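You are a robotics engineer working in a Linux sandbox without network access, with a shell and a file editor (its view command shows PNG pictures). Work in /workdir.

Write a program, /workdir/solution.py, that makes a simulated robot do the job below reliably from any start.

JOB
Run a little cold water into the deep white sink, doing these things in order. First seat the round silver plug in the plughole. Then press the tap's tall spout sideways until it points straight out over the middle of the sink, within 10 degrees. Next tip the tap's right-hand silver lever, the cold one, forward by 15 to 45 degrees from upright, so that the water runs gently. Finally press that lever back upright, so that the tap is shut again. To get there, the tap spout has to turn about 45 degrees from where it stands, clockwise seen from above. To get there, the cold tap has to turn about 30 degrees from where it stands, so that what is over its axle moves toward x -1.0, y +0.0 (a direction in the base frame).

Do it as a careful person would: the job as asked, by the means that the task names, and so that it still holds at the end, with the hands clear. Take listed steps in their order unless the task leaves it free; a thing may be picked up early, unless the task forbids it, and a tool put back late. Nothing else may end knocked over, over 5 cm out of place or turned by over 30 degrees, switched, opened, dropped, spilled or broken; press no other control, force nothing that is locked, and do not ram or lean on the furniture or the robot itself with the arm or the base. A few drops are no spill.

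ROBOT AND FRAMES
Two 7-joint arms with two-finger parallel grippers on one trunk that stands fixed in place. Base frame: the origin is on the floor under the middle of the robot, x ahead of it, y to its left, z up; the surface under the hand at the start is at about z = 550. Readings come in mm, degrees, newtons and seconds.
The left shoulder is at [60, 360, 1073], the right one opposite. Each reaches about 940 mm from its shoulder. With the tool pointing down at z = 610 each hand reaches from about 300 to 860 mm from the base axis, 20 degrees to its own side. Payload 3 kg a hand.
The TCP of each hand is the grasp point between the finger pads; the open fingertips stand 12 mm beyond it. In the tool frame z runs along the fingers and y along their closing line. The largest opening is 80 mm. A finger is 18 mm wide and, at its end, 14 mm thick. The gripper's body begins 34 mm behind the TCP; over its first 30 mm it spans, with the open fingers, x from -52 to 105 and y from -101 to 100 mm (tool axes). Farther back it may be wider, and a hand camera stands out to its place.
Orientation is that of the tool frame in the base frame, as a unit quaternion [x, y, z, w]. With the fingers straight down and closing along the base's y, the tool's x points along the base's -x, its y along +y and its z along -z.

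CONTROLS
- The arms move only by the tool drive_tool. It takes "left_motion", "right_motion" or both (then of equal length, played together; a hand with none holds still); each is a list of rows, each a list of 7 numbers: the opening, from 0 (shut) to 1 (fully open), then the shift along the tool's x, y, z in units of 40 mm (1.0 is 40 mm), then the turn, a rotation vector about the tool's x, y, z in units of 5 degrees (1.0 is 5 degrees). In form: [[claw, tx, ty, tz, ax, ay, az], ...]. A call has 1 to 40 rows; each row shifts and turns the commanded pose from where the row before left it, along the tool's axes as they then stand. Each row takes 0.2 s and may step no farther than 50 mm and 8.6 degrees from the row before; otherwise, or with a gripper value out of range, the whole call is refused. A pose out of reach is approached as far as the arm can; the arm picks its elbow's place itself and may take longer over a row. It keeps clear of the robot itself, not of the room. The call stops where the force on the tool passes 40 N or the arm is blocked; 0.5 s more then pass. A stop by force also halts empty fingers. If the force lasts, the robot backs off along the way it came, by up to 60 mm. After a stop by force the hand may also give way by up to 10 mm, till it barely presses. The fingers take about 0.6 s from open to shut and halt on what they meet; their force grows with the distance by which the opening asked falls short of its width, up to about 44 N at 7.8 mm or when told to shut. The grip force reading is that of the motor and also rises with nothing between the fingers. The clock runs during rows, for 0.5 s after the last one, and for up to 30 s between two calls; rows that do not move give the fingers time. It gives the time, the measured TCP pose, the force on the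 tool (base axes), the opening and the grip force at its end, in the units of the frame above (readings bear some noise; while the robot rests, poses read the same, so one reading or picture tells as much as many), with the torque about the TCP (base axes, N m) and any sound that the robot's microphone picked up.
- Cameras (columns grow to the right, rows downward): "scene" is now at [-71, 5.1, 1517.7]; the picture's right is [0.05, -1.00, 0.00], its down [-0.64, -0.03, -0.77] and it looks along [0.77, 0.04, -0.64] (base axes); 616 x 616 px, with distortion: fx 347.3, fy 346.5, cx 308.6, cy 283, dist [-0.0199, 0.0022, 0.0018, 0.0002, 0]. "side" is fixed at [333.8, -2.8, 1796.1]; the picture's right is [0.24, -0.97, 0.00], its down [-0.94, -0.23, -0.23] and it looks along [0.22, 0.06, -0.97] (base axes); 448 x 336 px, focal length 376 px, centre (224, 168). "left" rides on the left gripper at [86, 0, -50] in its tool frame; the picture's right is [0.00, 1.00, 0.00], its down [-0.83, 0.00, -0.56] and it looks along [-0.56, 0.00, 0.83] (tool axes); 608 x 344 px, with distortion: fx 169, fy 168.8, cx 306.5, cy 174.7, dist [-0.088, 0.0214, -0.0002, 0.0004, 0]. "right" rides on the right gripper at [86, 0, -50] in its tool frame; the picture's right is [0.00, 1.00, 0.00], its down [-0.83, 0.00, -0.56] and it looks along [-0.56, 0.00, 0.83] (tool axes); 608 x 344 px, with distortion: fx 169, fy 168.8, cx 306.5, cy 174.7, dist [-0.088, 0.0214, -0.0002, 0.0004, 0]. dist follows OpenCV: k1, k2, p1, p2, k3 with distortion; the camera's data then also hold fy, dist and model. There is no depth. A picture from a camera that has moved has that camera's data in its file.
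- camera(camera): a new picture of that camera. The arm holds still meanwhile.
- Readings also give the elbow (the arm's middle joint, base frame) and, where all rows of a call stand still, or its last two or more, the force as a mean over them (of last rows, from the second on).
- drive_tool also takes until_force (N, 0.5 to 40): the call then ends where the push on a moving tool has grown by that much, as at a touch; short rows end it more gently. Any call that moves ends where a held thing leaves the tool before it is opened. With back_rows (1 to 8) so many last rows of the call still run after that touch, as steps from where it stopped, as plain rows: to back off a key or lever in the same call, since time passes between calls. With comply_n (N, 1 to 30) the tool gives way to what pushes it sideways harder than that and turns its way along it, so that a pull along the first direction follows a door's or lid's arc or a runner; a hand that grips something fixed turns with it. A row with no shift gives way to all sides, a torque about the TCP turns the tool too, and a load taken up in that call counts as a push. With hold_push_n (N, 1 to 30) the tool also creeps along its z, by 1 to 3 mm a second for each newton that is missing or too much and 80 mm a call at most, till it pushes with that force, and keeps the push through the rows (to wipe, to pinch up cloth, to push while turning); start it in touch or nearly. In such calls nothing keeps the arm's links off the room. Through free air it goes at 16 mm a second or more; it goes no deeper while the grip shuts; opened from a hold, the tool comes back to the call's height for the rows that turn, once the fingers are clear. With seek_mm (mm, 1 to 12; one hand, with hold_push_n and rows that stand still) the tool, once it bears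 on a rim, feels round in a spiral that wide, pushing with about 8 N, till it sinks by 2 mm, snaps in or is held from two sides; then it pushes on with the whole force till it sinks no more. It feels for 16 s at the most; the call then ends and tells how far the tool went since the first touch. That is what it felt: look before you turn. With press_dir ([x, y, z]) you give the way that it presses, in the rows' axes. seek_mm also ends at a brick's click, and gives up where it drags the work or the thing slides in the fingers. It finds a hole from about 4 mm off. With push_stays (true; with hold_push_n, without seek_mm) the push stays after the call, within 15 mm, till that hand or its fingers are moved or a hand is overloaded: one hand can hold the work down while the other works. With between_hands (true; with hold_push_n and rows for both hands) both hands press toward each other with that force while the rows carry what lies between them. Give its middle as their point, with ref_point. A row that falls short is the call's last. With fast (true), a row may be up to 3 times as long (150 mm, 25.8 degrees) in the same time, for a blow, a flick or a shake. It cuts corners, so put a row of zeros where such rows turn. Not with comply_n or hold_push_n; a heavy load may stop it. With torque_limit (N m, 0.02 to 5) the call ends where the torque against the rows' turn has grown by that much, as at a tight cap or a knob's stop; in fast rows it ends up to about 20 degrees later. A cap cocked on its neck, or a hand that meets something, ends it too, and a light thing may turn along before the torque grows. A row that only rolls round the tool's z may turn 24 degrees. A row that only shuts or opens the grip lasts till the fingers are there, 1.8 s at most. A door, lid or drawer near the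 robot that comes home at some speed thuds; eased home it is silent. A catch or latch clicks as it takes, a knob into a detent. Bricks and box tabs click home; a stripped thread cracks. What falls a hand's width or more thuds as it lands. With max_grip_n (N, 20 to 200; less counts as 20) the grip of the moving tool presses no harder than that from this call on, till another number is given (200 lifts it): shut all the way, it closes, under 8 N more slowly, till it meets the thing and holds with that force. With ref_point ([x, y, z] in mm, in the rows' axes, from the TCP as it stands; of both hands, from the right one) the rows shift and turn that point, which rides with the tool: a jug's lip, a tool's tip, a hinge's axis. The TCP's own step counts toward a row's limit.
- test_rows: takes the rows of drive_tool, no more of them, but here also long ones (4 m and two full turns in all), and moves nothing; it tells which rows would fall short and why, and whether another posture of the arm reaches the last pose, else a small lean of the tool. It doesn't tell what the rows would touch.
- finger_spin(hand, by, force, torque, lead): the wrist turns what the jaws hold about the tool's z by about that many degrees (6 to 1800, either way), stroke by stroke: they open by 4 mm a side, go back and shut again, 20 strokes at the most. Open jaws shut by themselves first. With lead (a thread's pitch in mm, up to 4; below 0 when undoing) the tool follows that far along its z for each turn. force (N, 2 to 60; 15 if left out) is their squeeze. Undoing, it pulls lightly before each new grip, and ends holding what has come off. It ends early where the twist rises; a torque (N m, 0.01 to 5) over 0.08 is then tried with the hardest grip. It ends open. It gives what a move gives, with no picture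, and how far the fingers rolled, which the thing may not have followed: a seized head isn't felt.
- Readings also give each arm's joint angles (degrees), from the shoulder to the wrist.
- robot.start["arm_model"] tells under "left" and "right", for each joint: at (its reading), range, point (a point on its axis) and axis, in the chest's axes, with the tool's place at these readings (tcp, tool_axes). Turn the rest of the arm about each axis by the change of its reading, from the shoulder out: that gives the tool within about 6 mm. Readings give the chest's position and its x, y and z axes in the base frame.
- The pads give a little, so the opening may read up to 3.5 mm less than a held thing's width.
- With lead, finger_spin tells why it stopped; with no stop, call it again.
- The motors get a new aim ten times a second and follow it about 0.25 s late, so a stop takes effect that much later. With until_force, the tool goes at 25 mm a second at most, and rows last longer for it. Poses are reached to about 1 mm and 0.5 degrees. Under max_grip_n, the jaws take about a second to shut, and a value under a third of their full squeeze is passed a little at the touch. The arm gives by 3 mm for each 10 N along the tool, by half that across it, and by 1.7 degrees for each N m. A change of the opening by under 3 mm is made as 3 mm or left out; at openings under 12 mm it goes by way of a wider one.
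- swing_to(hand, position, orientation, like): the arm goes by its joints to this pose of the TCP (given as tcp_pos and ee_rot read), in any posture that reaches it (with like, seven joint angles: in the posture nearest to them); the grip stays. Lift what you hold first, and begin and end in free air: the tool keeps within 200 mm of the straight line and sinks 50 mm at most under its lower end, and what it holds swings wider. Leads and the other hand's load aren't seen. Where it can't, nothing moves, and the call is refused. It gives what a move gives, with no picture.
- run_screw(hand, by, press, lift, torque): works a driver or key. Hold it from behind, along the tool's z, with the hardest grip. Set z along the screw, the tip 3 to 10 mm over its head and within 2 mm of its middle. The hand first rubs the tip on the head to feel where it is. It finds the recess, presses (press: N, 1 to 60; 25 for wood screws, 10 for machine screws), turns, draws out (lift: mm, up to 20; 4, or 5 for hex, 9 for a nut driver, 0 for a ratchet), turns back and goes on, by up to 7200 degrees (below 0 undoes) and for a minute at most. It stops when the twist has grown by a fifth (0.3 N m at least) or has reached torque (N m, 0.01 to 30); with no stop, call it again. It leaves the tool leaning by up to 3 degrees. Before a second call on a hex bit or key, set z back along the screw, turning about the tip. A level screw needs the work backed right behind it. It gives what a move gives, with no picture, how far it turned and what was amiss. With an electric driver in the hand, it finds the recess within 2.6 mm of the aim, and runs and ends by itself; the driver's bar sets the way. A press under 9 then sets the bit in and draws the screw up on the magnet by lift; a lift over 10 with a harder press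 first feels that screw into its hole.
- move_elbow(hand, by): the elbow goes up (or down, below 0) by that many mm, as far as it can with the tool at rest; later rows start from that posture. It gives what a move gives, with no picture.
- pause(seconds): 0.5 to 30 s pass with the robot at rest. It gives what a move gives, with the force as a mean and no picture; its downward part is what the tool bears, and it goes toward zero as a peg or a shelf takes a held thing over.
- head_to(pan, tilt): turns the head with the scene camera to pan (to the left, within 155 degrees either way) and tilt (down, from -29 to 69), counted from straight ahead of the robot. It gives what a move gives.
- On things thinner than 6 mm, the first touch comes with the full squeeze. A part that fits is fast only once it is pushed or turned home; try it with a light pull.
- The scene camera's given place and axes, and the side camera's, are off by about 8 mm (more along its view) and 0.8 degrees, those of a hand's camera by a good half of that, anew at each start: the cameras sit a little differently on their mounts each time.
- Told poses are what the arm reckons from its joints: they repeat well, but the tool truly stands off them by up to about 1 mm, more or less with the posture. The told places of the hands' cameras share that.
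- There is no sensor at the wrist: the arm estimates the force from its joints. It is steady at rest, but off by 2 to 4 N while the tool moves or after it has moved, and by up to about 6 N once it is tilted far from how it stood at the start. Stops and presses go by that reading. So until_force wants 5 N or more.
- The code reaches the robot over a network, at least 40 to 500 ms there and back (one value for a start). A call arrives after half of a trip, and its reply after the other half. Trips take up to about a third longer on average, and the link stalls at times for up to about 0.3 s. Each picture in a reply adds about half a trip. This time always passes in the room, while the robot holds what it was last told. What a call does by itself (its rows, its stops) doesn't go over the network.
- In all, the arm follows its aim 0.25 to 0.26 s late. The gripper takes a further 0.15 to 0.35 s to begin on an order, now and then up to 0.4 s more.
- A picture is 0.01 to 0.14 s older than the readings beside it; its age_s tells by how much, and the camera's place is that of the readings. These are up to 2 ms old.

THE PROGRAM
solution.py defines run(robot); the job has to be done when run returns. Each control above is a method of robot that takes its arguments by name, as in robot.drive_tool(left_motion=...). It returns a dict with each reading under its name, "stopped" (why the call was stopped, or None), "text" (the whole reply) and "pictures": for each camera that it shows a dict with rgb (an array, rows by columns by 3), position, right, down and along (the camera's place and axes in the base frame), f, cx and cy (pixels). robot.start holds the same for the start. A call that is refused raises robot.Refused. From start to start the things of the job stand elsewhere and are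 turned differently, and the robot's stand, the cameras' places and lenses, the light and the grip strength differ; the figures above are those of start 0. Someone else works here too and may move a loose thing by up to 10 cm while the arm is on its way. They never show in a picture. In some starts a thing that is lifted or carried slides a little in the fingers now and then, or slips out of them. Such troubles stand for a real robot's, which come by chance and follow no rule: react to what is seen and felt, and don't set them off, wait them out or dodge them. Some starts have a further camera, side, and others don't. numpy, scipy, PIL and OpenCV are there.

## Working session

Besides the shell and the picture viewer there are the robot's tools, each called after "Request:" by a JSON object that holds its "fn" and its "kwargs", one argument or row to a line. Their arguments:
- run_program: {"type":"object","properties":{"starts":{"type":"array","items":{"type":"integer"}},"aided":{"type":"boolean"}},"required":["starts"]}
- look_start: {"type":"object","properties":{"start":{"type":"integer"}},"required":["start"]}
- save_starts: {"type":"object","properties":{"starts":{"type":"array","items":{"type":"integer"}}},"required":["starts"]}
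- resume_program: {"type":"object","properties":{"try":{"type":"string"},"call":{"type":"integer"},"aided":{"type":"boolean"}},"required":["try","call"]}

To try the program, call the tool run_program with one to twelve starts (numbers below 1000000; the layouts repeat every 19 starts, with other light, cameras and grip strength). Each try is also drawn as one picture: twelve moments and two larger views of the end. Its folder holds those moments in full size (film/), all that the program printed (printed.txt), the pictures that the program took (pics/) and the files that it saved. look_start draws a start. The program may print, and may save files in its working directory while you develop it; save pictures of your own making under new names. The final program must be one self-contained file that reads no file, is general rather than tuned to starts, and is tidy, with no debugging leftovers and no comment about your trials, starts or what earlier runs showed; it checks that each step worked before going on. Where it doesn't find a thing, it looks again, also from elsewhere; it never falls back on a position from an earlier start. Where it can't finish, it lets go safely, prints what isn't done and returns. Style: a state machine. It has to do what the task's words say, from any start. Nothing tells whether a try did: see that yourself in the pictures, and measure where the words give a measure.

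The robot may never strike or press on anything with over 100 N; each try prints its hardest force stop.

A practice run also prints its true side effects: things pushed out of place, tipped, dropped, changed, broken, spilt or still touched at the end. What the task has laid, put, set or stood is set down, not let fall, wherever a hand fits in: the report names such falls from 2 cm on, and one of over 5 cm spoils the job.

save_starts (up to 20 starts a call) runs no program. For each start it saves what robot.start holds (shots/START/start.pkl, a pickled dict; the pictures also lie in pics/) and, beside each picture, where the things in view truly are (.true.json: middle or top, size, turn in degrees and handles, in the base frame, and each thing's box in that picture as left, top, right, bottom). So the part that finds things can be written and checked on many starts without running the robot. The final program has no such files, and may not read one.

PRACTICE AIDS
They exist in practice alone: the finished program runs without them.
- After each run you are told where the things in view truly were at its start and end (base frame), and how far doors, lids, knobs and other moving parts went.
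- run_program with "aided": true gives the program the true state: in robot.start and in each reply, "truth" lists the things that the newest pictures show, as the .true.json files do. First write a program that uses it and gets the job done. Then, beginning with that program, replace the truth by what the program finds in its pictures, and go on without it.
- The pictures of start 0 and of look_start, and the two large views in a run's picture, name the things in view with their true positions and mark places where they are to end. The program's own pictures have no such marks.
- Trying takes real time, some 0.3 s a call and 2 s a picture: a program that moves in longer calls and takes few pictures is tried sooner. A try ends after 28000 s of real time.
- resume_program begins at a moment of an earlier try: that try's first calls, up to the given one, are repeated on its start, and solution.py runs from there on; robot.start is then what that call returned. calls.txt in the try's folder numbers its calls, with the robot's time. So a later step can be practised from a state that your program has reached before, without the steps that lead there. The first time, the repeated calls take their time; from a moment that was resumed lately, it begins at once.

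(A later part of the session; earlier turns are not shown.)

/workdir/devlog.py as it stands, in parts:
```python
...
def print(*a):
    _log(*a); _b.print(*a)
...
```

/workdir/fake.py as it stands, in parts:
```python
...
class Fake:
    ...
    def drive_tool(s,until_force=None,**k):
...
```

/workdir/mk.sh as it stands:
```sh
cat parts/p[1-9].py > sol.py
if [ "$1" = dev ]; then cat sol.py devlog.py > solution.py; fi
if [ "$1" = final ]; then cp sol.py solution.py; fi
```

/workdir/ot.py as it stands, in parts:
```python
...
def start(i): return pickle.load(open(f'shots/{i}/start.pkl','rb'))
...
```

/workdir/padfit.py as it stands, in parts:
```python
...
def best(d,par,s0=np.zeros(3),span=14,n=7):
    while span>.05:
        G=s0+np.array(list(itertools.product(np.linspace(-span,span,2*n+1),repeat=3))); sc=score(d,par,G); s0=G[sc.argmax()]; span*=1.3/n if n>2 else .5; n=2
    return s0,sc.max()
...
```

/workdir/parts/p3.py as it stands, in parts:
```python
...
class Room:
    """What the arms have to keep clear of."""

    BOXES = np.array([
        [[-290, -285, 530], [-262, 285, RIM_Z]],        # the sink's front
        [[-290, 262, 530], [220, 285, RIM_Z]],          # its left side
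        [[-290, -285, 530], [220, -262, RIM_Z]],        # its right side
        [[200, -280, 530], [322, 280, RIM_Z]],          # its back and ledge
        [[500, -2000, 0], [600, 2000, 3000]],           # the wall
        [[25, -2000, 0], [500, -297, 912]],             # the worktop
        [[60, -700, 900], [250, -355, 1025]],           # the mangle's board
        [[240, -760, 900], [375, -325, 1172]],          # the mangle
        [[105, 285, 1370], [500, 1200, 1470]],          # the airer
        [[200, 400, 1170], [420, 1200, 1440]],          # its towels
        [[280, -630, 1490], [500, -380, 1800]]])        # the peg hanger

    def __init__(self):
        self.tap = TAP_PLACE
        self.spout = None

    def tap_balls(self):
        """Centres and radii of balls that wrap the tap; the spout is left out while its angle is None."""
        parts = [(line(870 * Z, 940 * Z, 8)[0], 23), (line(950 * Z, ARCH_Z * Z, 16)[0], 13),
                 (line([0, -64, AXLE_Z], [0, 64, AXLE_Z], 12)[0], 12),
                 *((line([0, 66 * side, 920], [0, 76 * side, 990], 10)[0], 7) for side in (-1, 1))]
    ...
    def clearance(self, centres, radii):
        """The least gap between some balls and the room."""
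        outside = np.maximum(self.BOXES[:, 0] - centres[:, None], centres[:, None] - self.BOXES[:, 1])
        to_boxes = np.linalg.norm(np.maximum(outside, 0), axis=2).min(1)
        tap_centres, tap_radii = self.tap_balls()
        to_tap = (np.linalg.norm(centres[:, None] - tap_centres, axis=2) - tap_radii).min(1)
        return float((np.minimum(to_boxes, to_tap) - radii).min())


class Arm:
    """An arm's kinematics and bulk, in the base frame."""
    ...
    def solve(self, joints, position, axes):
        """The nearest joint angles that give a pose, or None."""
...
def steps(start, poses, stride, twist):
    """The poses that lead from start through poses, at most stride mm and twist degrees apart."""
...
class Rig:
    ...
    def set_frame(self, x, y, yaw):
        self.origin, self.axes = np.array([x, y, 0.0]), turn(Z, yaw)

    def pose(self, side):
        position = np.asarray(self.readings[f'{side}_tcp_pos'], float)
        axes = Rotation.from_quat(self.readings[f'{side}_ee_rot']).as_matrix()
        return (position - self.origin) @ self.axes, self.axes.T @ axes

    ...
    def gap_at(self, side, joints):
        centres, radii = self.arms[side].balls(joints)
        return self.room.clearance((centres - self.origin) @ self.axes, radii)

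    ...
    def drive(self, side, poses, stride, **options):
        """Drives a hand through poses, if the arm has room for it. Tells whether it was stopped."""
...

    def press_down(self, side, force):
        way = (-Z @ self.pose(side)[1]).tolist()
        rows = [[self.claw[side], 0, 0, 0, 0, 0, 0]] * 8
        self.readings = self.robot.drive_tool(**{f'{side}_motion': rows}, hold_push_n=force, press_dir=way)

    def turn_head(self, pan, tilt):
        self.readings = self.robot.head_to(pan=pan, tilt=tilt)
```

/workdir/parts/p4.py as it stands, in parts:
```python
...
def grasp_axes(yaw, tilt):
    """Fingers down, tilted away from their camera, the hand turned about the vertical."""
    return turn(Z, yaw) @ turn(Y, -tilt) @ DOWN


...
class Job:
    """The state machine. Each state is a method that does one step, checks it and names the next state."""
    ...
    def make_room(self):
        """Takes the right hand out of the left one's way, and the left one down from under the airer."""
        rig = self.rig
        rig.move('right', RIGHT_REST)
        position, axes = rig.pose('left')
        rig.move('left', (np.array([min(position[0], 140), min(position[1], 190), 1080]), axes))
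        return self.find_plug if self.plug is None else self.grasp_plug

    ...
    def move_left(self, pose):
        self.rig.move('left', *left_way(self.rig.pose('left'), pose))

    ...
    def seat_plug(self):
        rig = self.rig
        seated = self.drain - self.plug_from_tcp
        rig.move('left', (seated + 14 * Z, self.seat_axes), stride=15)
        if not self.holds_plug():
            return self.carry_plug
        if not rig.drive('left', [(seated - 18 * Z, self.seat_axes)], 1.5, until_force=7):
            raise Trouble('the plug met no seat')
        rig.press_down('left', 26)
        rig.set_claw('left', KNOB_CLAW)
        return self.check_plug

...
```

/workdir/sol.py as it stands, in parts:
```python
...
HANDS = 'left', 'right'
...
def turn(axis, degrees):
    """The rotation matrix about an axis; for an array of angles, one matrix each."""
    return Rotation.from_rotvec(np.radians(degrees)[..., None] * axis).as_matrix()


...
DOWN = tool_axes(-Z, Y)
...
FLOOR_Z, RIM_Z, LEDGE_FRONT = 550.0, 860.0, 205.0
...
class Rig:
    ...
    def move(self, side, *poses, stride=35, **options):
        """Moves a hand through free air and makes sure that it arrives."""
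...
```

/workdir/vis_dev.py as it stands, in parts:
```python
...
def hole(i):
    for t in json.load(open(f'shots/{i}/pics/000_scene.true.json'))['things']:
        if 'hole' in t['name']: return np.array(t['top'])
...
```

```bash
cd /workdir; head -40 runs/010_start6/dev.txt; cat runs/010_start6/calls.txt | head -24 | cut -c1-400; echo; head -30 runs/010_start9/dev.txt;  head -36 runs/010_start7/dev.txt
```

```text
    fit_drain ([477.2, 0.3], 0.82)
    fit_sink ([473.7, 0.3, -0.4], 0.65)
    fit_camera_offset ([3.1, 3.4, -4.6], 5.92)
    fit_camera_offset ([-1.4, -2.8, 2.8], 5.56)
    fit_sink ([459.2, -2.2, 0.2], 0.46)
    fit_spout ([273.1, 0.8, 46.2], 0.32)
    fit_plug ([270.2, 218.1, 860.0], 0.6)
    fit_plug ([-59.9, -63.6, 550.0], 0.21)
   r to [-50.0, -330.0, 1250.0] at [-50.6, -330.1, 1249.4] gap 193.0 t 2.6 F [1.2, -0.1, -0.3] op 80.0 q [4, -37, 0, 127, 0, 90, 4]   
   l to [92.7, 190.0, 1080.0] at [92.4, 189.2, 1080.9] gap 42.2 t 4.7 F [-0.1, -0.1, 0.5] op 80.0 q [11, -5, 8, 123, 1, 62, 19]   
   l to [270.2, 218.1, 938.0] at [270.8, 219.2, 938.0] gap 32.6 t 6.9 F [-1.0, -0.9, 1.9] op 48.0 q [8, 32, 5, 94, -3, 55, 14]   
    TRUTH 6 [('plug', [275.5, 221.3, 873.0], 0), ('deep sink plug hole', [5.8, 2.2, 550.0], ''), ('tap spout', 45.0, ''), ('cold tap', -0.0, '')]
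    fit_plug ([275.2, 221.1, 860.0], 0.52)
   l to [275.2, 221.1, 883.0] at [274.3, 220.7, 882.4] gap inf t 10.7 F [-2.5, 0.9, 1.3] op 48.0 q [8, 37, 4, 94, -3, 49, 14] {'until_force': 12}  
   l to [274.4, 220.7, 938.0] at [274.2, 220.8, 938.0] gap 33.8 t 14.2 F [-0.2, 0.6, 0.2] op 19.8 q [8, 32, 4, 93, -3, 55, 14]   
   l to [0.0, 0.0, 675.0] at [0.8, -0.2, 674.9] gap 23.0 t 18.2 F [-1.6, 0.4, 0.8] op 19.8 q [37, 46, 4, 121, -13, 14, 52]   
    TRUTH 7 [('plug', [1.8, 0.2, 665.0], 0), ('deep sink plug hole', [5.8, 2.2, 550.0], ''), ('tap spout', 45.0, ''), ('cold tap', -0.0, '')]
    fit_drain ([3.9, 1.1], 0.91)
    fit_plug ([0.7, -0.0, 652.2], 0.39)
   l to [3.9, 0.9, 587.7] at [3.6, 1.1, 587.6] gap 93.0 t 20.8 F [-1.1, 0.1, 1.3] op 19.8 q [37, 60, 3, 112, -13, 9, 51]   
   l to [3.9, 0.9, 555.7] at [3.9, 0.3, 573.7] gap 96.1 t 24.2 F [0.9, 0.2, 0.4] op 19.8 q [38, 62, 2, 110, -13, 8, 52] {'until_force': 7} STOP stopped in row 13 (left hand): the force on the tool changed by as much as was asked; the  
   l to [4.2, 0.5, 628.0] at [4.4, 0.4, 627.6] gap 95.2 t 29.2 F [-0.6, 0.5, 0.7] op 47.8 q [38, 53, 2, 116, -12, 10, 51]   
    TRUTH 8 [('plug', [4.8, 0.2, 564.0], 0), ('deep sink plug hole', [5.8, 2.2, 550.0], ''), ('tap spout', 45.0, ''), ('cold tap', -0.0, '')]
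    fit_plug ([4.9, 0.3, 551.0], 0.59)
   l to [-60.0, 300.0, 1100.0] at [-60.0, 299.7, 1099.8] gap 92.3 t 34.3 F [-1.6, 0.4, -0.8] op 47.8 q [15, -38, -4, 150, -2, 68, 13]   
The plug is seated, 1.3 mm from the middle.
   r to [150.5, -206.5, 1275.7] at [150.5, -206.6, 1275.8] gap 138.7 t 37.0 F [-0.5, 0.0, -1.0] op 0.0 q [24, -16, -12, 118, 25, 47, -47]   
    TRUTH 9 [('plug', [4.8, 0.2, 564.0], 0), ('deep sink plug hole', [5.8, 2.2, 550.0], ''), ('tap spout', 45.0, ''), ('cold tap', -0.0, '')]
    fit_spout ([279.7, 1.9, 44.7], 0.47)
   r to [199.8, -148.9, 1183.8] at [200.2, -148.5, 1184.6] gap 19.9 t 39.5 F [-0.3, 0.1, -1.1] op 0.0 q [27, -3, -10, 118, 33, 33, -50]   
   r to [115.9, -25.5, 1183.8] at [116.2, -25.0, 1183.8] gap 93.8 t 47.9 F [2.7, -1.0, -0.4] op 0.0 q [11, -7, 24, 120, -34, 37, 59]   
   r to [77.4, -55.0, 1229.7] at [78.0, -54.5, 1228.9] gap 59.3 t 49.8 F [1.4, 0.9, -1.8] op 0.0 q [13, -17, 21, 125, -25, 40, 50]   
   r to [38.8, -55.0, 1275.7] at [38.3, -55.0, 1276.9] gap 98.3 t 51.0 F [1.1, 1.1, -1.9] op 0.0 q [16, -24, 21, 124, -20, 47, 47]   
    TRUTH 10 [('plug', [4.8, 0.2, 564.0], 0), ('deep sink plug hole', [5.8, 2.2, 550.0], ''), ('tap spout', 0.7, ''), ('cold tap', -0.0, '')]
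    fit_spout ([283.6, 2.1, 0.7], 0.41)
The spout points out over the sink, 1 degrees off.
   r to [227.4, -157.9, 1066.7] at [227.3, -156.8, 1065.2] gap 41.0 t 55.0 F [-1.7, 0.2, -0.1] op 0.0 q [56, 14, -47, 115, 74, 46, -120]   
   r to [271.4, -112.7, 1018.9] at [271.3, -113.8, 1019.7] gap 28.1 t 56.6 F [-1.2, 0.1, -1.1] op 0.0 q [52, 28, -41, 104, 82, 48, -120]   
    TRUTH 11 [('plug', [4.8, 0.2, 564.0], 0), ('deep sink plug hole', [5.8, 2.2, 550.0], ''), ('tap spout', 0.7, ''), ('cold tap', -0.0, '')]
    find_tap_by_cap [279.3, 1.0, 0.0]
1 2.6 s drive_tool
2 4.7 s drive_tool
3 6.9 s drive_tool
4 7.3 s camera
5 10.7 s drive_tool
6 12.5 s drive_tool
7 14.2 s drive_tool
8 18.2 s drive_tool
9 18.5 s camera
10 20.8 s drive_tool
11 24.2 s drive_tool
12 25.7 s drive_tool
13 27.5 s drive_tool
14 29.2 s drive_tool
15 29.5 s camera
16 34.3 s drive_tool
17 37.0 s drive_tool
18 37.3 s camera
19 39.5 s drive_tool
20 47.9 s drive_tool
21 49.8 s drive_tool
22 51.0 s drive_tool
23 51.3 s camera
24 55.0 s drive_tool

    fit_drain ([473.1, -49.4], 0.85)
    fit_sink ([472.6, -48.9, -0.1], 0.7)
    fit_camera_offset ([4.4, -4.9, -4.8], 5.82)
    fit_camera_offset ([2.1, -3.0, 2.0], 5.75)
    fit_sink ([463.4, -51.6, -0.6], 0.49)
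    fit_spout ([267.9, 0.8, 45.8], 0.22)
    fit_plug ([264.2, 218.1, 860.0], 0.49)
    fit_plug ([-9.1, -9.6, 550.0], 0.49)
   r to [-50.0, -330.0, 1250.0] at [-49.9, -330.5, 1250.3] gap 184.7 t 2.2 F [1.0, 0.6, -0.3] op 79.9 q [1, -37, -3, 127, -2, 90, -1]   
   l to [6.9, 165.0, 1080.0] at [7.1, 165.1, 1080.5] gap 76.9 t 4.3 F [-0.3, -1.3, -0.2] op 79.9 q [20, -12, 10, 130, 2, 61, 29]   
   l to [264.2, 218.1, 938.0] at [264.1, 218.7, 937.3] gap 32.8 t 7.0 F [-3.5, 0.5, 2.1] op 48.1 q [13, 34, 4, 90, -3, 56, 17]   
    TRUTH 6 [('plug', [268.4, 224.3, 873.0], 0), ('deep sink plug hole', [1.6, 1.6, 550.0], ''), ('tap spout', 45.0, ''), ('cold tap', -0.0, '')]
    fit_plug ([267.8, 224.0, 860.0], 0.57)
   l to [267.8, 224.0, 883.0] at [267.4, 224.2, 883.8] gap inf t 10.3 F [-1.3, -2.6, 1.0] op 48.1 q [12, 39, 4, 90, -3, 52, 17] {'until_force': 12}  
   l to [267.4, 224.2, 938.0] at [266.9, 224.0, 937.5] gap inf t 13.8 F [0.7, -2.0, -0.9] op 20.0 q [12, 34, 4, 89, -3, 57, 17]   
   l to [0.0, 0.0, 675.0] at [1.2, 0.5, 674.8] gap 28.2 t 17.7 F [-0.5, -3.3, 1.4] op 20.0 q [40, 49, 4, 113, -12, 18, 53]   
    TRUTH 7 [('plug', [0.6, -0.4, 664.0], 0), ('deep sink plug hole', [1.6, 1.6, 550.0], ''), ('tap spout', 45.0, ''), ('cold tap', -0.0, '')]
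    fit_drain ([-1.2, -0.2], 0.9)
    fit_plug ([-0.7, -0.3, 651.3], 0.35)
   l to [0.7, 0.6, 588.5] at [0.5, -0.1, 588.2] gap 89.4 t 20.0 F [-0.3, -1.6, 0.1] op 20.0 q [41, 62, 3, 104, -11, 14, 53]   
   l to [0.7, 0.6, 556.5] at [1.1, -0.7, 574.3] gap 88.8 t 23.3 F [-2.1, -0.4, 0.8] op 20.0 q [42, 64, 3, 102, -11, 14, 53] {'until_force': 7} STOP stopped in row 13 (left hand): the force on the tool changed by as much as was asked; the  
   l to [1.7, -1.0, 628.0] at [2.0, -0.7, 628.5] gap 89.4 t 27.9 F [0.1, -0.9, -0.4] op 47.8 q [41, 56, 3, 109, -11, 16, 53]   
    TRUTH 8 [('plug', [1.6, -1.4, 564.0], 0), ('deep sink plug hole', [1.6, 1.6, 550.0], ''), ('tap spout', 45.0, ''), ('cold tap', -0.0, '')]
    fit_plug ([1.5, -1.4, 551.0], 0.59)
   l to [-60.0, 300.0, 1100.0] at [-60.0, 299.7, 1099.4] gap 91.7 t 32.7 F [-0.2, -0.7, 0.4] op 47.8 q [20, -34, -2, 148, -1, 67, 18]   
The plug is seated, 3.0 mm from the middle.
   r to [148.7, -205.4, 1275.7] at [148.8, -205.1, 1276.3] gap 138.7 t 35.2 F [1.2, -0.6, 0.4] op 0.0 q [23, -18, -16, 119, 26, 49, -51]   
    TRUTH 9 [('plug', [1.6, -1.4, 564.0], 0), ('deep sink plug hole', [1.6, 1.6, 550.0], ''), ('tap spout', 45.0, ''), ('cold tap', -0.0, '')]
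    fit_spout ([272.9, -0.9, 45.3], 0.46)
   r to [201.3, -149.6, 1183.8] at [201.5, -149.5, 1184.1] gap 19.9 t 37.5 F [0.5, 1.1, -0.2] op 0.0 q [26, -5, -14, 119, 35, 36, -56]   
    fit_drain ([531.2, 64.1], 0.85)
    fit_sink ([531.8, 63.6, -0.9], 0.54)
    fit_camera_offset ([-4.9, -2.6, 2.0], 4.47)
    fit_camera_offset ([-3.3, 3.4, 0.9], 4.87)
    fit_sink ([507.8, 58.1, -1.0], 0.41)
    fit_spout ([279.5, -3.9, 46.8], 0.24)
    fit_plug ([266.7, 216.9, 860.0], 0.48)
    fit_plug ([-60.1, -63.6, 550.0], 0.24)
   r to [-50.0, -330.0, 1250.0] at [-49.1, -329.8, 1249.2] gap 187.6 t 3.0 F [-0.3, 0.8, -0.4] op 80.0 q [6, -28, 5, 120, 2, 87, 11]   
   l to [34.1, 167.2, 1080.0] at [33.8, 167.3, 1080.7] gap 61.6 t 4.8 F [-0.1, -1.9, -3.1] op 80.0 q [9, -8, 6, 126, 1, 62, 15]   
   l to [266.7, 216.9, 938.0] at [266.8, 216.6, 936.7] gap 31.5 t 7.2 F [-0.5, -1.5, -3.0] op 48.1 q [5, 39, 3, 82, -2, 60, 7]   
    TRUTH 6 [('plug', [272.5, 216.7, 873.0], 0), ('deep sink plug hole', [7.4, -7.9, 550.0], ''), ('tap spout', 45.0, ''), ('cold tap', -0.0, '')]
    fit_plug ([271.9, 217.6, 860.0], 0.55)
   l to [271.9, 217.6, 883.0] at [272.0, 218.3, 883.0] gap inf t 10.3 F [-0.8, -3.1, -1.5] op 48.1 q [5, 44, 3, 81, -2, 55, 7] {'until_force': 12}  
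   l to [272.0, 218.3, 938.0] at [271.8, 218.4, 937.5] gap inf t 13.4 F [1.1, -2.0, -2.8] op 19.7 q [5, 40, 3, 80, -2, 60, 7]   
   l to [0.0, 0.0, 675.0] at [1.3, -2.5, 675.4] gap 22.3 t 17.3 F [-0.4, -0.8, -4.1] op 19.5 q [30, 46, 3, 121, -9, 14, 40]   
   l to [0.0, 0.0, 675.0] at [-1.0, 0.3, 675.4] gap 92.8 t 18.2 F [-1.7, -2.0, -1.9] op 19.5 q [30, 45, 3, 121, -9, 14, 40]   
    TRUTH 7 [('plug', [-0.7, -0.1, 666.0], 0), ('deep sink plug hole', [7.4, -7.9, 550.0], ''), ('tap spout', 45.0, ''), ('cold tap', -0.0, '')]
    fit_drain ([5.4, -6.4], 0.89)
    fit_plug ([-0.6, 0.3, 654.0], 0.31)
   l to [5.0, -6.4, 586.4] at [5.8, -7.5, 586.9] gap 91.0 t 20.3 F [1.3, -1.6, -3.0] op 19.5 q [31, 60, 2, 110, -9, 10, 40]   
   l to [5.0, -6.4, 554.4] at [6.4, -6.3, 574.5] gap 93.0 t 23.2 F [-1.5, -2.1, -2.2] op 19.5 q [31, 62, 2, 108, -9, 9, 40] {'until_force': 7} STOP stopped in row 11 (left hand): the force on the tool changed by as much as was asked; the  
   l to [6.6, -6.2, 628.0] at [6.2, -6.0, 616.1] gap 93.3 t 29.4 F [-1.8, -0.6, -3.7] op 47.7 q [31, 56, 2, 114, -8, 11, 39]   
   l to [6.6, -6.2, 628.0] at [5.8, -6.2, 628.1] gap 96.3 t 30.2 F [0.0, -1.8, -3.8] op 47.7 q [31, 54, 2, 115, -8, 11, 40]   
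    TRUTH 8 [('plug', [6.4, -6.0, 564.0], 0), ('deep sink plug hole', [7.4, -7.9, 550.0], ''), ('tap spout', 45.0, ''), ('cold tap', -0.0, '')]
    fit_plug ([6.4, -5.1, 551.0], 0.56)
   l to [-60.0, 300.0, 1100.0] at [-60.9, 298.5, 1100.3] gap 93.6 t 34.7 F [1.2, -1.5, -3.2] op 47.7 q [8, -29, -7, 143, -4, 66, 2]   
The plug is seated, 1.6 mm from the middle.
   r to [152.3, -207.5, 1275.7] at [151.4, -208.1, 1276.0] gap 138.1 t 38.0 F [1.2, -1.2, 0.9] op 0.0 q [18, -6, -3, 108, 27, 45, -44]   
    TRUTH 9 [('plug', [6.4, -6.0, 564.0], 0), ('deep sink plug hole', [7.4, -7.9, 550.0], ''), ('tap spout', 45.0, ''), ('cold tap', -0.0, '')]
    fit_spout ([280.1, -5.4, 45.5], 0.43)
   r to [201.8, -149.8, 1183.8] at [202.0, -150.4, 1183.9] gap 19.9 t 40.3 F [1.7, -1.7, 1.6] op 0.0 q [20, 7, 0, 106, 28, 33, -43]   
   r to [115.9, -25.5, 1183.8] at [115.6, -23.2, 1183.2] gap 92.2 t 49.0 F [0.2, -3.2, 1.2] op 0.0 q [36, 7, 3, 104, -38, 42, 62]   
   r to [77.4, -55.0, 1229.7] at [77.6, -55.0, 1230.0] gap 59.2 t 50.7 F [0.7, 0.1, 1.3] op 0.0 q [36, -3, 4, 110, -34, 46, 58]   
   r to [38.8, -55.0, 1275.7] at [38.0, -55.9, 1275.8] gap 98.8 t 51.8 F [1.0, -0.5, 1.7] op 0.0 q [37, -8, 6, 110, -33, 52, 58]   
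    TRUTH 10 [('plug', [6.4, -6.0, 564.0], 0), ('deep sink plug hole', [7.4, -7.9, 550.0], ''), ('tap spout', -2.7, ''), ('cold tap', -0.0, '')]
```

```bash
cd /workdir; cat > solution.py <<'EOF'
def run(robot):
    print(robot.start['text'][:900])
    for k in range(9):
        r = robot.drive_tool(left_motion=[[0,0,0,1/40,0,0,0],[0,0,0,0,0,0,0],[0,0,0,0,0,0,0],[0,0,0,0,0,0,0]])
        print(k+1, r['left_tcp_pos'], r['left_wrist_force'], r['left_opening'], r['stopped'], r.get('heard'))
        if r['stopped']: break
EOF
```

```text
(no output)
```

Request:
{"fn": "resume_program", "kwargs": {
  "try": "010_start6",
  "call": 11
}}

```text
start 6: the program ran to its end; ended at 39 s after 9 calls; force stops 0; side effects: deep sink drain plug is still touched; picture: runs/011_start6/film.png
truly, at the start (base frame, mm): plug middle [734.0, 220.0, 873.0], turned -90.0 degrees; deep sink plug hole top [465.0, 0.0, 550.0], turned -90.0 degrees; tap spout middle [682.0, -55.0, 1130.0], turned to 45.0 degrees (shut 0.0, open 60.0); cold tap middle [737.0, -64.0, 931.0], turned to -0.0 degrees (shut 0.0, open 85.0); mangle pressure screw middle [770.0, -530.0, 1201.0], turned to 0.0 degrees (shut 0.0, open 270.0); hot tap middle [737.0, 64.0, 931.0], turned to 0.0 degrees (shut 0.0, open 85.0); mangle roller yoke middle [770.0, -530.0, 1092.0], slid to 0.0 (shut 0.0, open 4.0)
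truly, at the end (base frame, mm): plug middle [464.0, -2.0, 563.0], turned -94.0 degrees; deep sink plug hole top [465.0, 0.0, 550.0], turned -90.0 degrees; tap spout middle [682.0, -55.0, 1130.0], turned to 45.0 degrees (shut 0.0, open 60.0); cold tap middle [737.0, -64.0, 931.0], turned to -0.0 degrees (shut 0.0, open 85.0); mangle pressure screw middle [770.0, -530.0, 1201.0], turned to 0.0 degrees (shut 0.0, open 270.0); mangle roller yoke middle [770.0, -530.0, 1092.0], slid to 0.0 (shut 0.0, open 4.0)
truly, parts that move: tap spout turns from 0 (shut) to 60 (open) degrees: 45 at the start, 45 to 45 on the way, 45 at the end; cold tap turns from 0 (shut) to 85 (open) degrees: -0 at the start, -0 to -0 on the way, -0 at the end; mangle pressure screw turns from 0 (shut) to 270 (open) degrees: 0 at the start, 0 to 0 on the way, 0 at the end; hot tap turns from 0 (shut) to 85 (open) degrees: 0 at the start, 0 to 0 on the way, 0 at the end; mangle roller yoke slides from 0 (shut) to 4 (open) mm: 0 at the start, 0 to 0 on the way, 0 at the end
time_s: 24.2
left_tcp_pos: [462.9, -1.9, 573.8]
left_ee_rot: [-0.001, 1.0, 0.001, 0.002]
left_wrist_force: [0.9, 0.2, 0.4]
left_ft_torque: [-0.11, -0.12, -0.03]
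left_opening: 19.8
left_grip_force: 31.9
left_joint angles: [38.3, 62.0, 1.8, 109.8, -12.6, 8.4, 51.7]
left_elbow: [308.0, 161.1, 1149.0]
right_tcp_pos: [410.4, -332.1, 1249.9]
right_ee_rot: [0.0, 1.0, 0.0, 0.0]
right_wrist_force: [-1.4, -0.1, -0.3]
right_ft_torque: [-0.06, -0.21, -0.06]
right_opening: 80.0
right_grip_force: 0.0
right_joint angles: [4.4, -36.4, 0.1, 126.7, 0.0, 89.7, 4.5]
right_elbow: [-60.9, -369.2, 1376.0]
left joints allow a turn about the tool's z of: [300.0, -120.0]
chest position: [0.2, 0.1, 1073.1]
chest axes: [[1.0, 0.0, 0.0], [0.0, 1.0, 0.0], [0.0, 0.0, 1.0]]
head pan, tilt: [0.2, 41.9]
stopped in row 13 (left hand): the force on the tool changed by as much as was asked; the commanded pose now lies on th
1 [462.9, -1.8, 573.8] [0.4, -2.4, 3.1] 19.8 None None
2 [462.9, -1.8, 573.7] [-0.4, -1.7, 5.7] 19.8 None None
3 [462.9, -1.8, 573.7] [-1.2, -0.9, 8.3] 19.8 None None
4 [463.2, -1.7, 573.0] [-1.2, -0.5, 9.2] 19.8 None None
5 [463.2, -1.6, 572.9] [0.0, -0.5, 9.5] 19.8 None None
6 [463.2, -1.6, 572.6] [-0.5, 0.3, 12.1] 19.8 None None
7 [463.2, -1.6, 572.6] [-1.7, 1.1, 15.3] 19.8 None None
8 [463.3, -1.6, 572.5] [-2.5, 1.8, 17.7] 19.8 None None
9 [463.3, -1.7, 572.0] [-2.9, 2.4, 19.5] 19.8 None None
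```

```bash
cd /workdir; python - <<'EOF'
import re
p=open('parts/p3.py').read()
p=p.replace('''        [[-290, -285, 530], [-262, 285, RIM_Z]],        # the sink's front
        [[-290, 262, 530], [220, 285, RIM_Z]],          # its left side
        [[-290, -285, 530], [220, -262, RIM_Z]],        # its right side
        [[200, -280, 530], [322, 280, RIM_Z]],          # its back and ledge
''','''        [[-290, -285, 500], [220, 285, 530]],           # the sink's bottom
        [[-290, -285, 500], [-264, 285, RIM_Z]],        # its front
        [[-290, 268, 500], [220, 285, RIM_Z]],          # its left side
        [[-290, -285, 500], [220, -268, RIM_Z]],        # its right side
        [[202, -280, 500], [322, 280, RIM_Z]],          # its back and ledge
''')
p=p.replace('''        [[280, -630, 1490], [500, -380, 1800]]])        # the peg hanger
''','''        [[280, -630, 1490], [500, -380, 1800]]])        # the peg hanger
    TAPER = 20.0                                        # how far the basin closes in from its rim to its floor
''')
p=p.replace('''        to_boxes = np.linalg.norm(np.maximum(outside, 0), axis=2).min(1)
''','''        taper = np.interp(centres[:, 2], [FLOOR_Z, RIM_Z], [self.TAPER, 0])
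        to_boxes = np.linalg.norm(np.maximum(outside, 0), axis=2).min(1) - taper
''')
a=p.index("    def press_down"); b=p.index("    def turn_head")
p=p[:a]+p[b:]
open('parts/p3.py','w').write(p)
p=open('parts/p4.py').read()
p=p.replace('''        rig.press_down('left', 26)
''','''        touch = rig.pose('left')[0]
        rig.drive('left', [(touch - 10 * Z, self.seat_axes), (touch - Z, self.seat_axes)], 1.25)
''')
open('parts/p4.py','w').write(p)
EOF
sh mk.sh dev
cat > fmap.py <<'EOF'
from fake import *
import sys
def setup(i):
    f=Fake(i); f.H=H=hole(i); j=Job(f); j.rig.set_frame(H[0],H[1],0); j.room.spout=45.; j.plug=None; j.make_room(); j.move_left((np.array([-80.,0,930]),DOWN)); return j
def endgap(j,side,pose,q0):
    q=q0
    for p,R in steps((np.array([-80.,0,930]),DOWN),[(np.array([-30.,0,760]),pose[1]),pose],40,12):
        q=j.rig.arms[side].solve(q,j.rig.origin+p,R)
        if q is None: return -99
    return j.rig.gap_at(side,q)
def handgap(j,pose):
    B=Arm.HAND_BALLS; return j.room.clearance(np.array([pose[0]+pose[1]@b[0] for b in B]),np.array([b[1] for b in B]))
if __name__=='__main__':
    st={tuple(np.round(hole(i)[:2])):i for i in range(19)}; print(st)
    C=[(y,t) for t in(0,8,16,24,32) for y in(0,-30,30,-60,60,-90,90,-120,110,-150,-175)]
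    for i in map(int,sys.argv[1:]):
        j=setup(i); q0=np.array(j.rig.readings['left_joint angles']); print('stand',hole(i))
        for x in(148,120,90,50,-50,-130,-160,-190,-213):
            row=''
            for y in(217,190,160,130,60,0,-60,-130,-160,-190,-217):
                r='      .    '; k=np.array([x,y,FLOOR_Z+23.])
                for yaw,t in C:
                    P=(k,grasp_axes(yaw,t))
                    if handgap(j,P)<5: continue
                    r='      a    '
                    g=endgap(j,'left',P,q0)
                    if g>5: r=f'{yaw:5d}/{t:<2d}:{min(g,99):2.0f}'; break
                row+=r
            print(f'{x:5d}',row)
EOF
time python fmap.py 0 6 7
```

```text
{(np.float64(465.0), np.float64(0.0)): 16, (np.float64(565.0), np.float64(-100.0)): 1, (np.float64(465.0), np.float64(-100.0)): 4, (np.float64(515.0), np.float64(0.0)): 5, (np.float64(515.0), np.float64(50.0)): 18, (np.float64(565.0), np.float64(0.0)): 8, (np.float64(465.0), np.float64(-50.0)): 9, (np.float64(515.0), np.float64(-100.0)): 11, (np.float64(465.0), np.float64(50.0)): 15}
stand [465.   0. 550.]
  148       .          .          .        0/8 : 5    0/8 : 8    0/8 : 8    0/8 : 8    0/8 : 8      .          .          .    
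  120       .          .          a        0/0 :19    0/0 :19    0/0 :19    0/0 :19    0/0 :19  -30/16: 8      .          .    
   90       .          a          a        0/0 :16    0/0 :49    0/0 :49    0/0 :49    0/0 :20  -60/8 : 8  -60/16:10      .    
   50       a          a          a        0/0 :12    0/0 :57    0/0 :57    0/0 :57    0/0 :20  -60/0 :25  -90/0 :15  -90/16:21
  -50       a          a          a       30/0 : 6    0/0 :45    0/0 :47    0/0 :49    0/0 :20  -60/0 :25  -90/0 :15  -90/16:21
 -130       a          a          a     -175/24: 7 -120/0 :10 -120/0 : 7 -150/0 :10 -175/0 : 7 -150/16: 8      a          a    
 -160       .          .          .          a     -150/0 :15 -175/0 :12 -150/24:10 -150/24:11 -150/24:11      a          .    
 -190       .          .          .          a          a          a          a          a          a          .          .    
 -213       .          .          .          a          a          a          a          a          .          .          .    
stand [465.   0. 550.]
  148       .          .          .        0/8 : 5    0/8 : 8    0/8 : 8    0/8 : 8    0/8 : 8      .          .          .    
  120       .          .          a        0/0 :19    0/0 :19    0/0 :19    0/0 :19    0/0 :19  -30/16: 8      .          .    
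   90       .          a          a        0/0 :16    0/0 :49    0/0 :49    0/0 :49    0/0 :20  -60/8 : 8  -60/16:10      .    
   50       a          a          a        0/0 :11    0/0 :57    0/0 :57    0/0 :57    0/0 :20  -60/0 :25  -90/0 :15  -90/16:21
  -50       a          a          a       30/0 : 6    0/0 :46    0/0 :48    0/0 :49    0/0 :20  -60/0 :25  -90/0 :15  -90/16:21
 -130       a          a          a     -175/24: 6 -120/0 :12 -120/0 : 8 -150/0 :11 -175/0 : 8 -150/16: 8      a          a    
 -160       .          .          .          a     -150/0 :19 -175/0 :14 -150/24:10 -175/16: 5 -150/24:11      a          .    
 -190       .          .          .          a     -175/0 :11      a          a          a          a          .          .    
 -213       .          .          .          a          a          a          a          a          .          .          .    
stand [515.  50. 550.]
  148       .          .          .        0/8 : 8    0/8 : 8    0/8 : 8    0/8 : 8    0/8 : 8      .          .          .    
  120       .          .          a        0/0 :19    0/0 :19    0/0 :19    0/0 :19    0/0 :19  -30/16: 8      .          .    
   90       .          a       60/8 : 8    0/0 :20    0/0 :49    0/0 :49    0/0 :49    0/0 :20  -60/8 : 8  -60/16:10      .    
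   50       a       90/0 :11   60/0 : 7    0/0 :20    0/0 :57    0/0 :57    0/0 :57    0/0 :20  -60/0 :25  -90/0 :15  -90/16:21
  -50       a       90/0 : 8   90/0 :33    0/0 :14    0/0 :39    0/0 :40    0/0 :42    0/0 :20  -60/0 :25  -90/0 :15  -90/16:21
 -130       a          a          a     -175/16: 6 -175/0 :15 -175/0 : 6 -150/16:13 -175/8 : 5 -150/16: 8      a          a    
 -160       .          .          .     -175/24:15 -150/24:14 -150/24:12 -150/24:11 -150/24:10 -150/24:10      a          .    
 -190       .          .          .          a          a          a          a          a          a          .          .    
 -213       .          .          .          a          a          a          a          a          .          .          .    
real	0m9.948s
user	0m9.744s
sys	0m0.097s
```

```bash
cd /workdir; cat > fmap2.py <<'EOF'
from fake import *
import sys
def setup(i):
    f=Fake(i); f.H=H=hole(i); j=Job(f); j.rig.set_frame(H[0],H[1],0); j.room.spout=45.; j.plug=None; j.make_room(); j.move_left((np.array([-80.,0,930]),DOWN)); j.rig.move('right',(np.array([-80.,-100,1050]),DOWN),(np.array([-80.,0,930]),DOWN)); return j
def endgap(j,side,pose,q0,ret=False):
    q=q0
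    for p,R in steps((np.array([-80.,0,930]),DOWN),[(np.array([-30.,0,760]),pose[1]),pose],80,25):
        q=j.rig.arms[side].solve(q,j.rig.origin+p,R)
        if q is None: return -99
    return q if ret else j.rig.gap_at(side,q)
B=Arm.HAND_BALLS; BC=np.array([b[0] for b in B]); BR=np.array([b[1] for b in B])
def handgap(j,pose): return j.room.clearance(pose[0]+BC@pose[1].T,BR)
def ax(yaw,tilt,roll): return grasp_axes(yaw,tilt)@turn(X,roll)
if __name__=='__main__':
    C=[(y,t,r) for t in(0,10,20,30,40) for r in (0,-15,15) for y in range(-175,180,25)]
    for i in map(int,sys.argv[1:]):
      j=setup(i)
      for side in HANDS:
        q0=np.array(j.rig.readings[side+'_joint angles']); print('stand',hole(i),side,q0.round())
        for x in(148,120,50,-50,-130,-160,-190,-213):
            row=''
            for y in(217,190,160,100,0,-100,-160,-190,-217):
                k=np.array([x,y,FLOOR_Z+23.]); best=(-99,0,0,0)
                for c in C:
                    P=(k,ax(*c)); h=handgap(j,P)
                    if h<max(best[0],-8): continue
                    g=endgap(j,side,P,q0)
                    if g>best[0]: best=(g,*c)
                    if g>8: break
                row+=f'{best[1]:5d}/{best[2]:2d}/{best[3]:<3d}:{min(best[0],99):3.0f}' if best[0]>-9 else '       .        '
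            print(f'{x:5d}',row)
EOF
time python fmap2.py 0 & 
time python fmap2.py 1 > /tmp/f1.txt; wait; cat /tmp/f1.txt
```

```text
stand [465.   0. 550.] left [ 25.   2.  23. 140.  -1.  39.  49.]
  148        .               .            0/10/-15: 10    0/10/0  : 12    0/10/0  : 12    0/10/0  : 12    0/10/15 : 10       .               .        
  120        .           25/20/-15: -4  -25/ 0/-15: 13    0/ 0/0  : 19    0/ 0/0  : 19    0/ 0/0  : 19    0/ 0/15 : 10  -25/20/15 : -3       .        
   50        .           50/10/-15:  9   75/ 0/0  : 11 -175/ 0/0  : 25 -175/ 0/0  : 25 -175/ 0/0  : 25 -125/ 0/0  : 20 -100/ 0/0  : 15 -100/10/-15:  9
  -50        .           50/10/-15:  3    0/ 0/-15: 10 -175/ 0/0  : 19 -175/ 0/0  : 57 -175/ 0/0  : 50 -125/ 0/0  : 20 -100/ 0/0  : 15 -100/10/-15:  9
 -130        .               .           75/ 0/-15: 12 -125/ 0/0  :  8 -175/ 0/0  : 25 -175/ 0/0  : 10 -175/ 0/-15: 11  -75/ 0/15 : 18  -75/10/15 :  4
 -160        .               .         -175/20/15 :  8 -175/20/0  : 10 -175/ 0/0  : 10 -175/ 0/-15: 17 -175/ 0/-15:  9 -100/30/15 :  2 -100/30/15 :  2
 -190        .               .         -175/30/15 :  2 -150/30/0  :  3 -175/30/0  :  3 -150/20/15 :  4 -175/30/-15:  2 -125/30/15 : -2       .        
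 -213        .               .         -175/30/15 :  2 -175/30/15 :  2 -175/30/15 :  2 -175/30/15 :  2 -150/30/15 : -4       .               .        
stand [465.   0. 550.] right [ 19.   2.  29. 140.  -2.  39.  49.]
  148        .               .            0/10/-15: 10    0/10/0  : 12    0/10/0  : 12    0/10/0  : 12    0/10/15 : 10       .               .        
  120    75/20/15 : -7   25/20/-15: -3  -25/ 0/-15: 13    0/ 0/0  : 19    0/ 0/0  : 19    0/ 0/0  : 19    0/ 0/15 : 10  -25/20/15 : -4       .        
   50   100/10/15 :  9   75/ 0/0  : 12   50/ 0/0  : 15  -75/ 0/0  : 36  -75/ 0/0  : 36  -75/ 0/0  : 36  -75/ 0/0  : 11  -50/10/15 :  9       .        
  -50   100/10/15 :  9   75/ 0/0  : 12   50/ 0/0  : 15  -75/ 0/0  : 34  -75/ 0/0  : 38  -75/ 0/0  : 39  150/ 0/-15: 11  -50/10/15 :  3       .        
 -130    75/10/-15:  4   75/ 0/-15: 18   75/ 0/-15: 21  150/ 0/0  : 11  100/ 0/0  : 11   75/ 0/-15: 15  150/ 0/-15:  8       .               .        
 -160   100/30/-15:  2  100/30/-15:  2  150/ 0/15 : 10  150/ 0/15 : 10  150/ 0/0  : 14  175/ 0/-15:  9  175/10/-15:  9       .               .        
 -190        .          125/30/-15: -2  175/ 0/15 :  8  175/ 0/15 :  8  175/ 0/0  : 11  175/ 0/0  : 11  175/30/-15:  2       .               .        
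 -213        .               .          150/30/-15: -4  150/30/-15:  2  150/30/-15:  2  175/30/-15:  2  175/30/-15:  2       .               .        
stand [ 565. -100.  550.] left [ 31.  24.  17. 109.  -9.  48.  53.]
  148        .               .            0/10/-15: 10    0/10/0  : 12       .               .               .               .               .        
  120        .           25/30/-15:  1  -25/ 0/-15: 14    0/ 0/0  : 20    0/10/15 : 21       .               .               .               .        
   50    50/30/-15:  2   50/10/-15:  9   75/ 0/0  :  8 -175/ 0/0  : 22 -175/ 0/0  : 25    0/20/15 : 20       .               .               .        
  -50    50/20/-15: -8   50/10/-15:  9  -25/ 0/-15: 14 -175/ 0/0  : 16 -175/ 0/0  : 52 -175/ 0/0  : 36 -150/ 0/-15:  9       .               .        
 -130        .           50/ 0/-15: -5   75/ 0/-15: 17   75/ 0/-15: 15   75/ 0/-15: 11 -100/ 0/15 : 15 -100/10/15 : 11 -125/20/0  : -5       .        
 -160        .               .         -175/20/15 :  8 -175/20/0  : 14 -175/20/0  : 15 -175/20/0  : 14 -125/20/15 : 13 -100/30/15 :  2       .        
 -190        .               .         -175/30/15 :  2 -175/30/0  :  3 -150/20/15 :  4 -150/20/15 :  4 -125/30/15 :  2       .               .        
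 -213        .               .         -175/30/15 :  2 -175/30/15 :  2 -175/30/15 :  2 -150/30/15 :  2       .               .               .        
stand [ 565. -100.  550.] right [ 11.   4.  20. 137.  -2.  39.  33.]
  148        .               .            0/10/-15: 10    0/10/0  : 12    0/10/0  : 12    0/10/0  : 12    0/10/15 : 10       .               .        
  120        .           25/30/-15:  2  -25/ 0/-15: 13    0/ 0/0  : 19    0/ 0/0  : 19    0/ 0/0  : 19    0/ 0/15 : 10  -25/30/15 :  1       .        
   50   100/10/15 :  9   75/ 0/0  : 12   50/ 0/0  : 15  -75/ 0/0  : 36  -75/ 0/0  : 36  -75/ 0/0  : 36  -75/ 0/0  : 20 -100/ 0/-15: 20 -100/10/-15:  9
  -50   100/10/15 :  9   75/ 0/0  : 12   50/ 0/0  : 15  -75/ 0/0  : 35  -75/ 0/0  : 38  -75/ 0/0  : 41  -75/ 0/0  : 13 -100/ 0/-15: 13 -100/10/-15:  9
 -130    75/10/-15:  4   75/ 0/-15: 15   75/ 0/-15: 15   75/ 0/-15: 15   50/ 0/-15:  8   50/ 0/-15: 16  -75/ 0/15 : 22  -75/ 0/15 :  5       .        
 -160   100/20/-15:  2  100/20/-15:  3  125/20/-15: 20  175/20/0  :  9  100/20/-15: 12  100/20/-15: 12  175/20/-15:  8  -75/ 0/15 : -7       .        
 -190        .          125/30/-15: -2  150/30/0  :  3  150/30/0  :  3  150/30/0  :  3  175/30/0  :  3  175/30/-15:  2       .               .        
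 -213        .               .          150/30/-15: -4  150/30/-15:  2  150/30/-15:  2  150/30/-15:  2  175/30/-15: -1       .               .        
real	0m11.049s
user	0m10.788s
sys	0m0.065s

real	0m17.569s
user	0m28.168s
sys	0m0.104s
```

```bash
cd /workdir; cat > fmap3.py <<'EOF'
from fmap2 import *
C=[(y,t,0) for t in(0,8,16,22,27) for y in range(-178,180,21)]
for i in map(int,sys.argv[1:]):
    j=setup(i); print('stand',hole(i))
    for x in(148,120,90,50,-50,-130,-160,-190,-213):
        row=''
        for y in(217,190,160,130,60,0,-100,-160,-190,-217):
            k=np.array([x,y,FLOOR_Z+23.]); best=(-99,0,0,0,'')
            for side in HANDS:
                q0=np.array(j.rig.readings[side+'_joint angles'])
                for c in C:
                    P=(k,ax(*c)); h=handgap(j,P)
                    if h<max(best[0],-8): continue
                    g=endgap(j,side,P,q0)
                    if g>best[0]: best=(g,*c,side[0])
                    if g>8: break
                if best[0]>8: break
            row+=f' {best[4]}{best[1]:4d}/{best[2]:2d}:{min(best[0],99):3.0f}' if best[0]>-9 else '      .      '
        print(f'{x:5d}',row)
EOF
python fmap3.py 0 18 > /tmp/f0.txt & python fmap3.py 1 4 > /tmp/f1.txt; wait; cat /tmp/f0.txt /tmp/f1.txt
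```

```text
stand [465.   0. 550.]
  148       .            .       r  11/22: -5 r -10/16: 11 l -10/16: 11 l -10/16: 11 l -10/16: 12 l -10/22: -5      .            .      
  120       .       r  53/22: -8 r  32/16: 10 l -10/ 0: 18 l -10/ 0: 19 l -10/ 0: 19 l -10/ 0: 19 l -31/16:  9 l -52/22: -6      .      
   90  r  74/27:  4 r  53/22:  7 r 137/ 0:  8 l -52/ 0:  9 l-136/ 0:  9 l-136/ 0:  9 l-136/ 0:  9 l-136/ 0:  9 l -52/22:  6 l -73/27:  5
   50  r  95/16: 15 r  74/ 0: 10 l  74/ 0:  9 l -10/ 0: 10 l-178/ 0: 25 l-178/ 0: 25 l-178/ 0: 25 l-136/ 0: 10 l -94/ 0: 15 l -94/16: 16
  -50  r  95/16: 15 r  74/ 0: 11 r  53/ 0: 18 l  74/ 0: 28 l-178/ 0: 57 l-178/ 0: 57 l-178/ 0: 50 l-136/ 0:  9 l -94/ 0: 15 l -94/16: 16
 -130  r 116/27: -1 r 116/27:  2 r 137/16: 13 l-178/22:  9 l-178/ 0: 36 l-178/ 0: 26 l-178/ 0: 11 l-136/16:  8 l-115/27:  0 l-115/27: -0
 -160       .       r 137/27: -1 r 158/27:  6 l-178/27:  9 l-178/ 0: 32 l-178/ 0: 12 l-178/22: 19 l-157/27:  7 l-136/27: -0      .      
 -190       .            .       r 158/27: -0 r 179/27:  9 r 179/27:  9 l-178/27:  9 l-178/27:  9 l-157/27: -2      .            .      
 -213       .            .            .       r 179/27: -8      .            .            .            .            .            .      
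stand [515.  50. 550.]
  148       .            .            .       l  11/16:  6 l -10/16: 11 l -10/16: 11 l -10/16: 12 l -31/27: -5      .            .      
  120       .            .       l  32/ 8: -3 l -10/ 0: 19 l -10/ 0: 19 l -10/ 0: 19 l -10/ 0: 20 l -31/16:  9 l -52/27: -3      .      
   90       .            .       l  53/ 8:  4 l-136/ 0:  9 l-136/ 0:  9 l-136/ 0:  9 l-136/ 0:  9 l-136/ 0:  9 l -52/27:  9 l -73/27:  5
   50       .            .       r  53/ 8: 25 l -94/ 0:  9 l-178/ 0: 25 l-178/ 0: 25 l-178/ 0: 25 l-136/ 0: 10 l -94/ 0: 15 l -94/16: 16
  -50  r  95/16: 15 r  74/ 0: 10 r  53/ 0: 18 l  11/ 0:  8 l-178/ 0: 57 l-178/ 0: 57 l-178/ 0: 50 l-136/ 0:  9 l -94/ 0: 15 l -94/16: 16
 -130  r 116/27: -1 r 116/27:  6 r 137/16: 15 l-178/22: 13 l-178/ 0: 32 l-178/ 0: 15 l-178/ 8: 10 l-136/22: 19 l-115/27:  2 l-115/27: -0
 -160       .       r 137/27: -1 r 137/27:  8 l-178/22: 10 l-178/ 0: 32 l-178/22: 18 l-178/22: 19 l-157/27:  7 l-136/27: -0      .      
 -190       .            .       r 158/27:  4 r 179/27:  9 l-178/ 0: 11 r 179/27:  9 l-178/27:  9 l-157/27: -3      .            .      
 -213       .            .            .       r 179/27: -3 r 179/27: -2 r 179/27: -2 r 179/27: -4      .            .            .      
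stand [ 565. -100.  550.]
  148       .            .       r  11/27: -4 l  11/16: 10 l -10/16: 11 r -10/16: 11 r -10/16: 11 r -10/ 8: -8      .            .      
  120       .       r  53/27: -5 l  32/22:  9 l -10/ 0: 19 l -10/ 0: 19 l -31/16: 13 r -10/ 0: 19 r -31/16:  5      .            .      
   90  r  74/27:  4 r  53/27:  9 l  53/ 8: 12 l-136/ 0:  9 l-136/ 0:  9 l -52/ 8: 14 r -52/ 0:  9 r -52/ 0:  9 r -73/ 8: -1      .      
   50  r  95/16: 15 r  74/ 0: 10 l  53/ 8:  8 l -94/ 0:  8 l-178/ 0: 25 l-178/ 0: 25 l -31/27:  9 r -94/ 0: 34 r -94/ 0: 14      .      
  -50  r  95/16: 15 r  74/ 0: 11 r  53/ 0: 18 l  11/ 0: 11 l-178/ 0: 42 l-178/ 0: 52 l-178/ 0: 36 l -73/16:  9 r -94/ 0: 13      .      
 -130  r 116/27: -1 r 116/27:  9 r 137/22: 19 r 158/16: 17 l-178/16: 30 l-178/16: 30 l-178/16: 26 l-136/22: 16 l-115/27: -1      .      
 -160       .       r 137/27: -1 r 137/27:  8 r 158/22:  9 l-178/22: 19 l-178/22: 18 l-178/22: 18 l-157/22:  5      .            .      
 -190       .            .       r 158/27: -2 r 179/27:  8 l-178/27:  9 l-178/27:  9 l-178/27:  9 l-157/27: -1      .            .      
 -213       .            .            .            .            .       l-178/27: -9      .            .            .            .      
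stand [ 465. -100.  550.]
  148       .            .       r  11/16: -6 r -10/16: 11 l -10/16: 11 l -10/16: 11 r -10/ 8:  3      .            .            .      
  120       .       r  53/27: -5 r  32/16: 10 l -10/ 0: 16 l -10/ 0: 19 l -10/ 0: 19 l -31/16: 13 r -31/ 0: -6      .            .      
   90  r  74/27:  4 r  53/27:  9 r 137/ 0:  8 l -52/ 0:  8 l-136/ 0:  9 l-136/ 0:  9 l -52/ 8: 14 r -73/ 0: -3      .            .      
   50  r  95/16: 15 r  74/ 0: 11 r  53/ 0: 18 l -10/ 0:  9 l-178/ 0: 25 l-178/ 0: 25 l-178/ 0: 25 l -73/16: 30      .            .      
  -50  r  95/16: 15 r  74/ 0: 11 r  53/ 0: 18 l  53/ 0: 10 l-178/ 0: 51 l-178/ 0: 57 l-178/ 0: 50 l-136/ 0:  9 l -94/ 0: 16 l -94/16: 16
 -130  r 116/27: -2 r 116/22: 15 r 116/22: 19 r 179/ 0: 11 l-178/ 0: 20 l-178/ 0: 12 l-178/ 8: 15 l-136/16: 13 l-115/27:  3 l-115/27: -0
 -160  r 116/27: -2 r 116/27:  1 r 137/27:  9 r 158/22: 12 l-178/16: 11 l-178/16: 11 l-178/16:  9 l-157/27:  7 l-136/27:  0      .      
 -190       .       r 137/27: -2 r 158/27:  4 r 179/27:  7 l-178/27:  9 l-178/27:  9 l-178/27:  9 l-157/27:  2      .            .      
 -213       .            .            .       l-178/27: -8 l-178/27: -7 r 158/27: -5 r 158/27: -2      .            .            .      
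```

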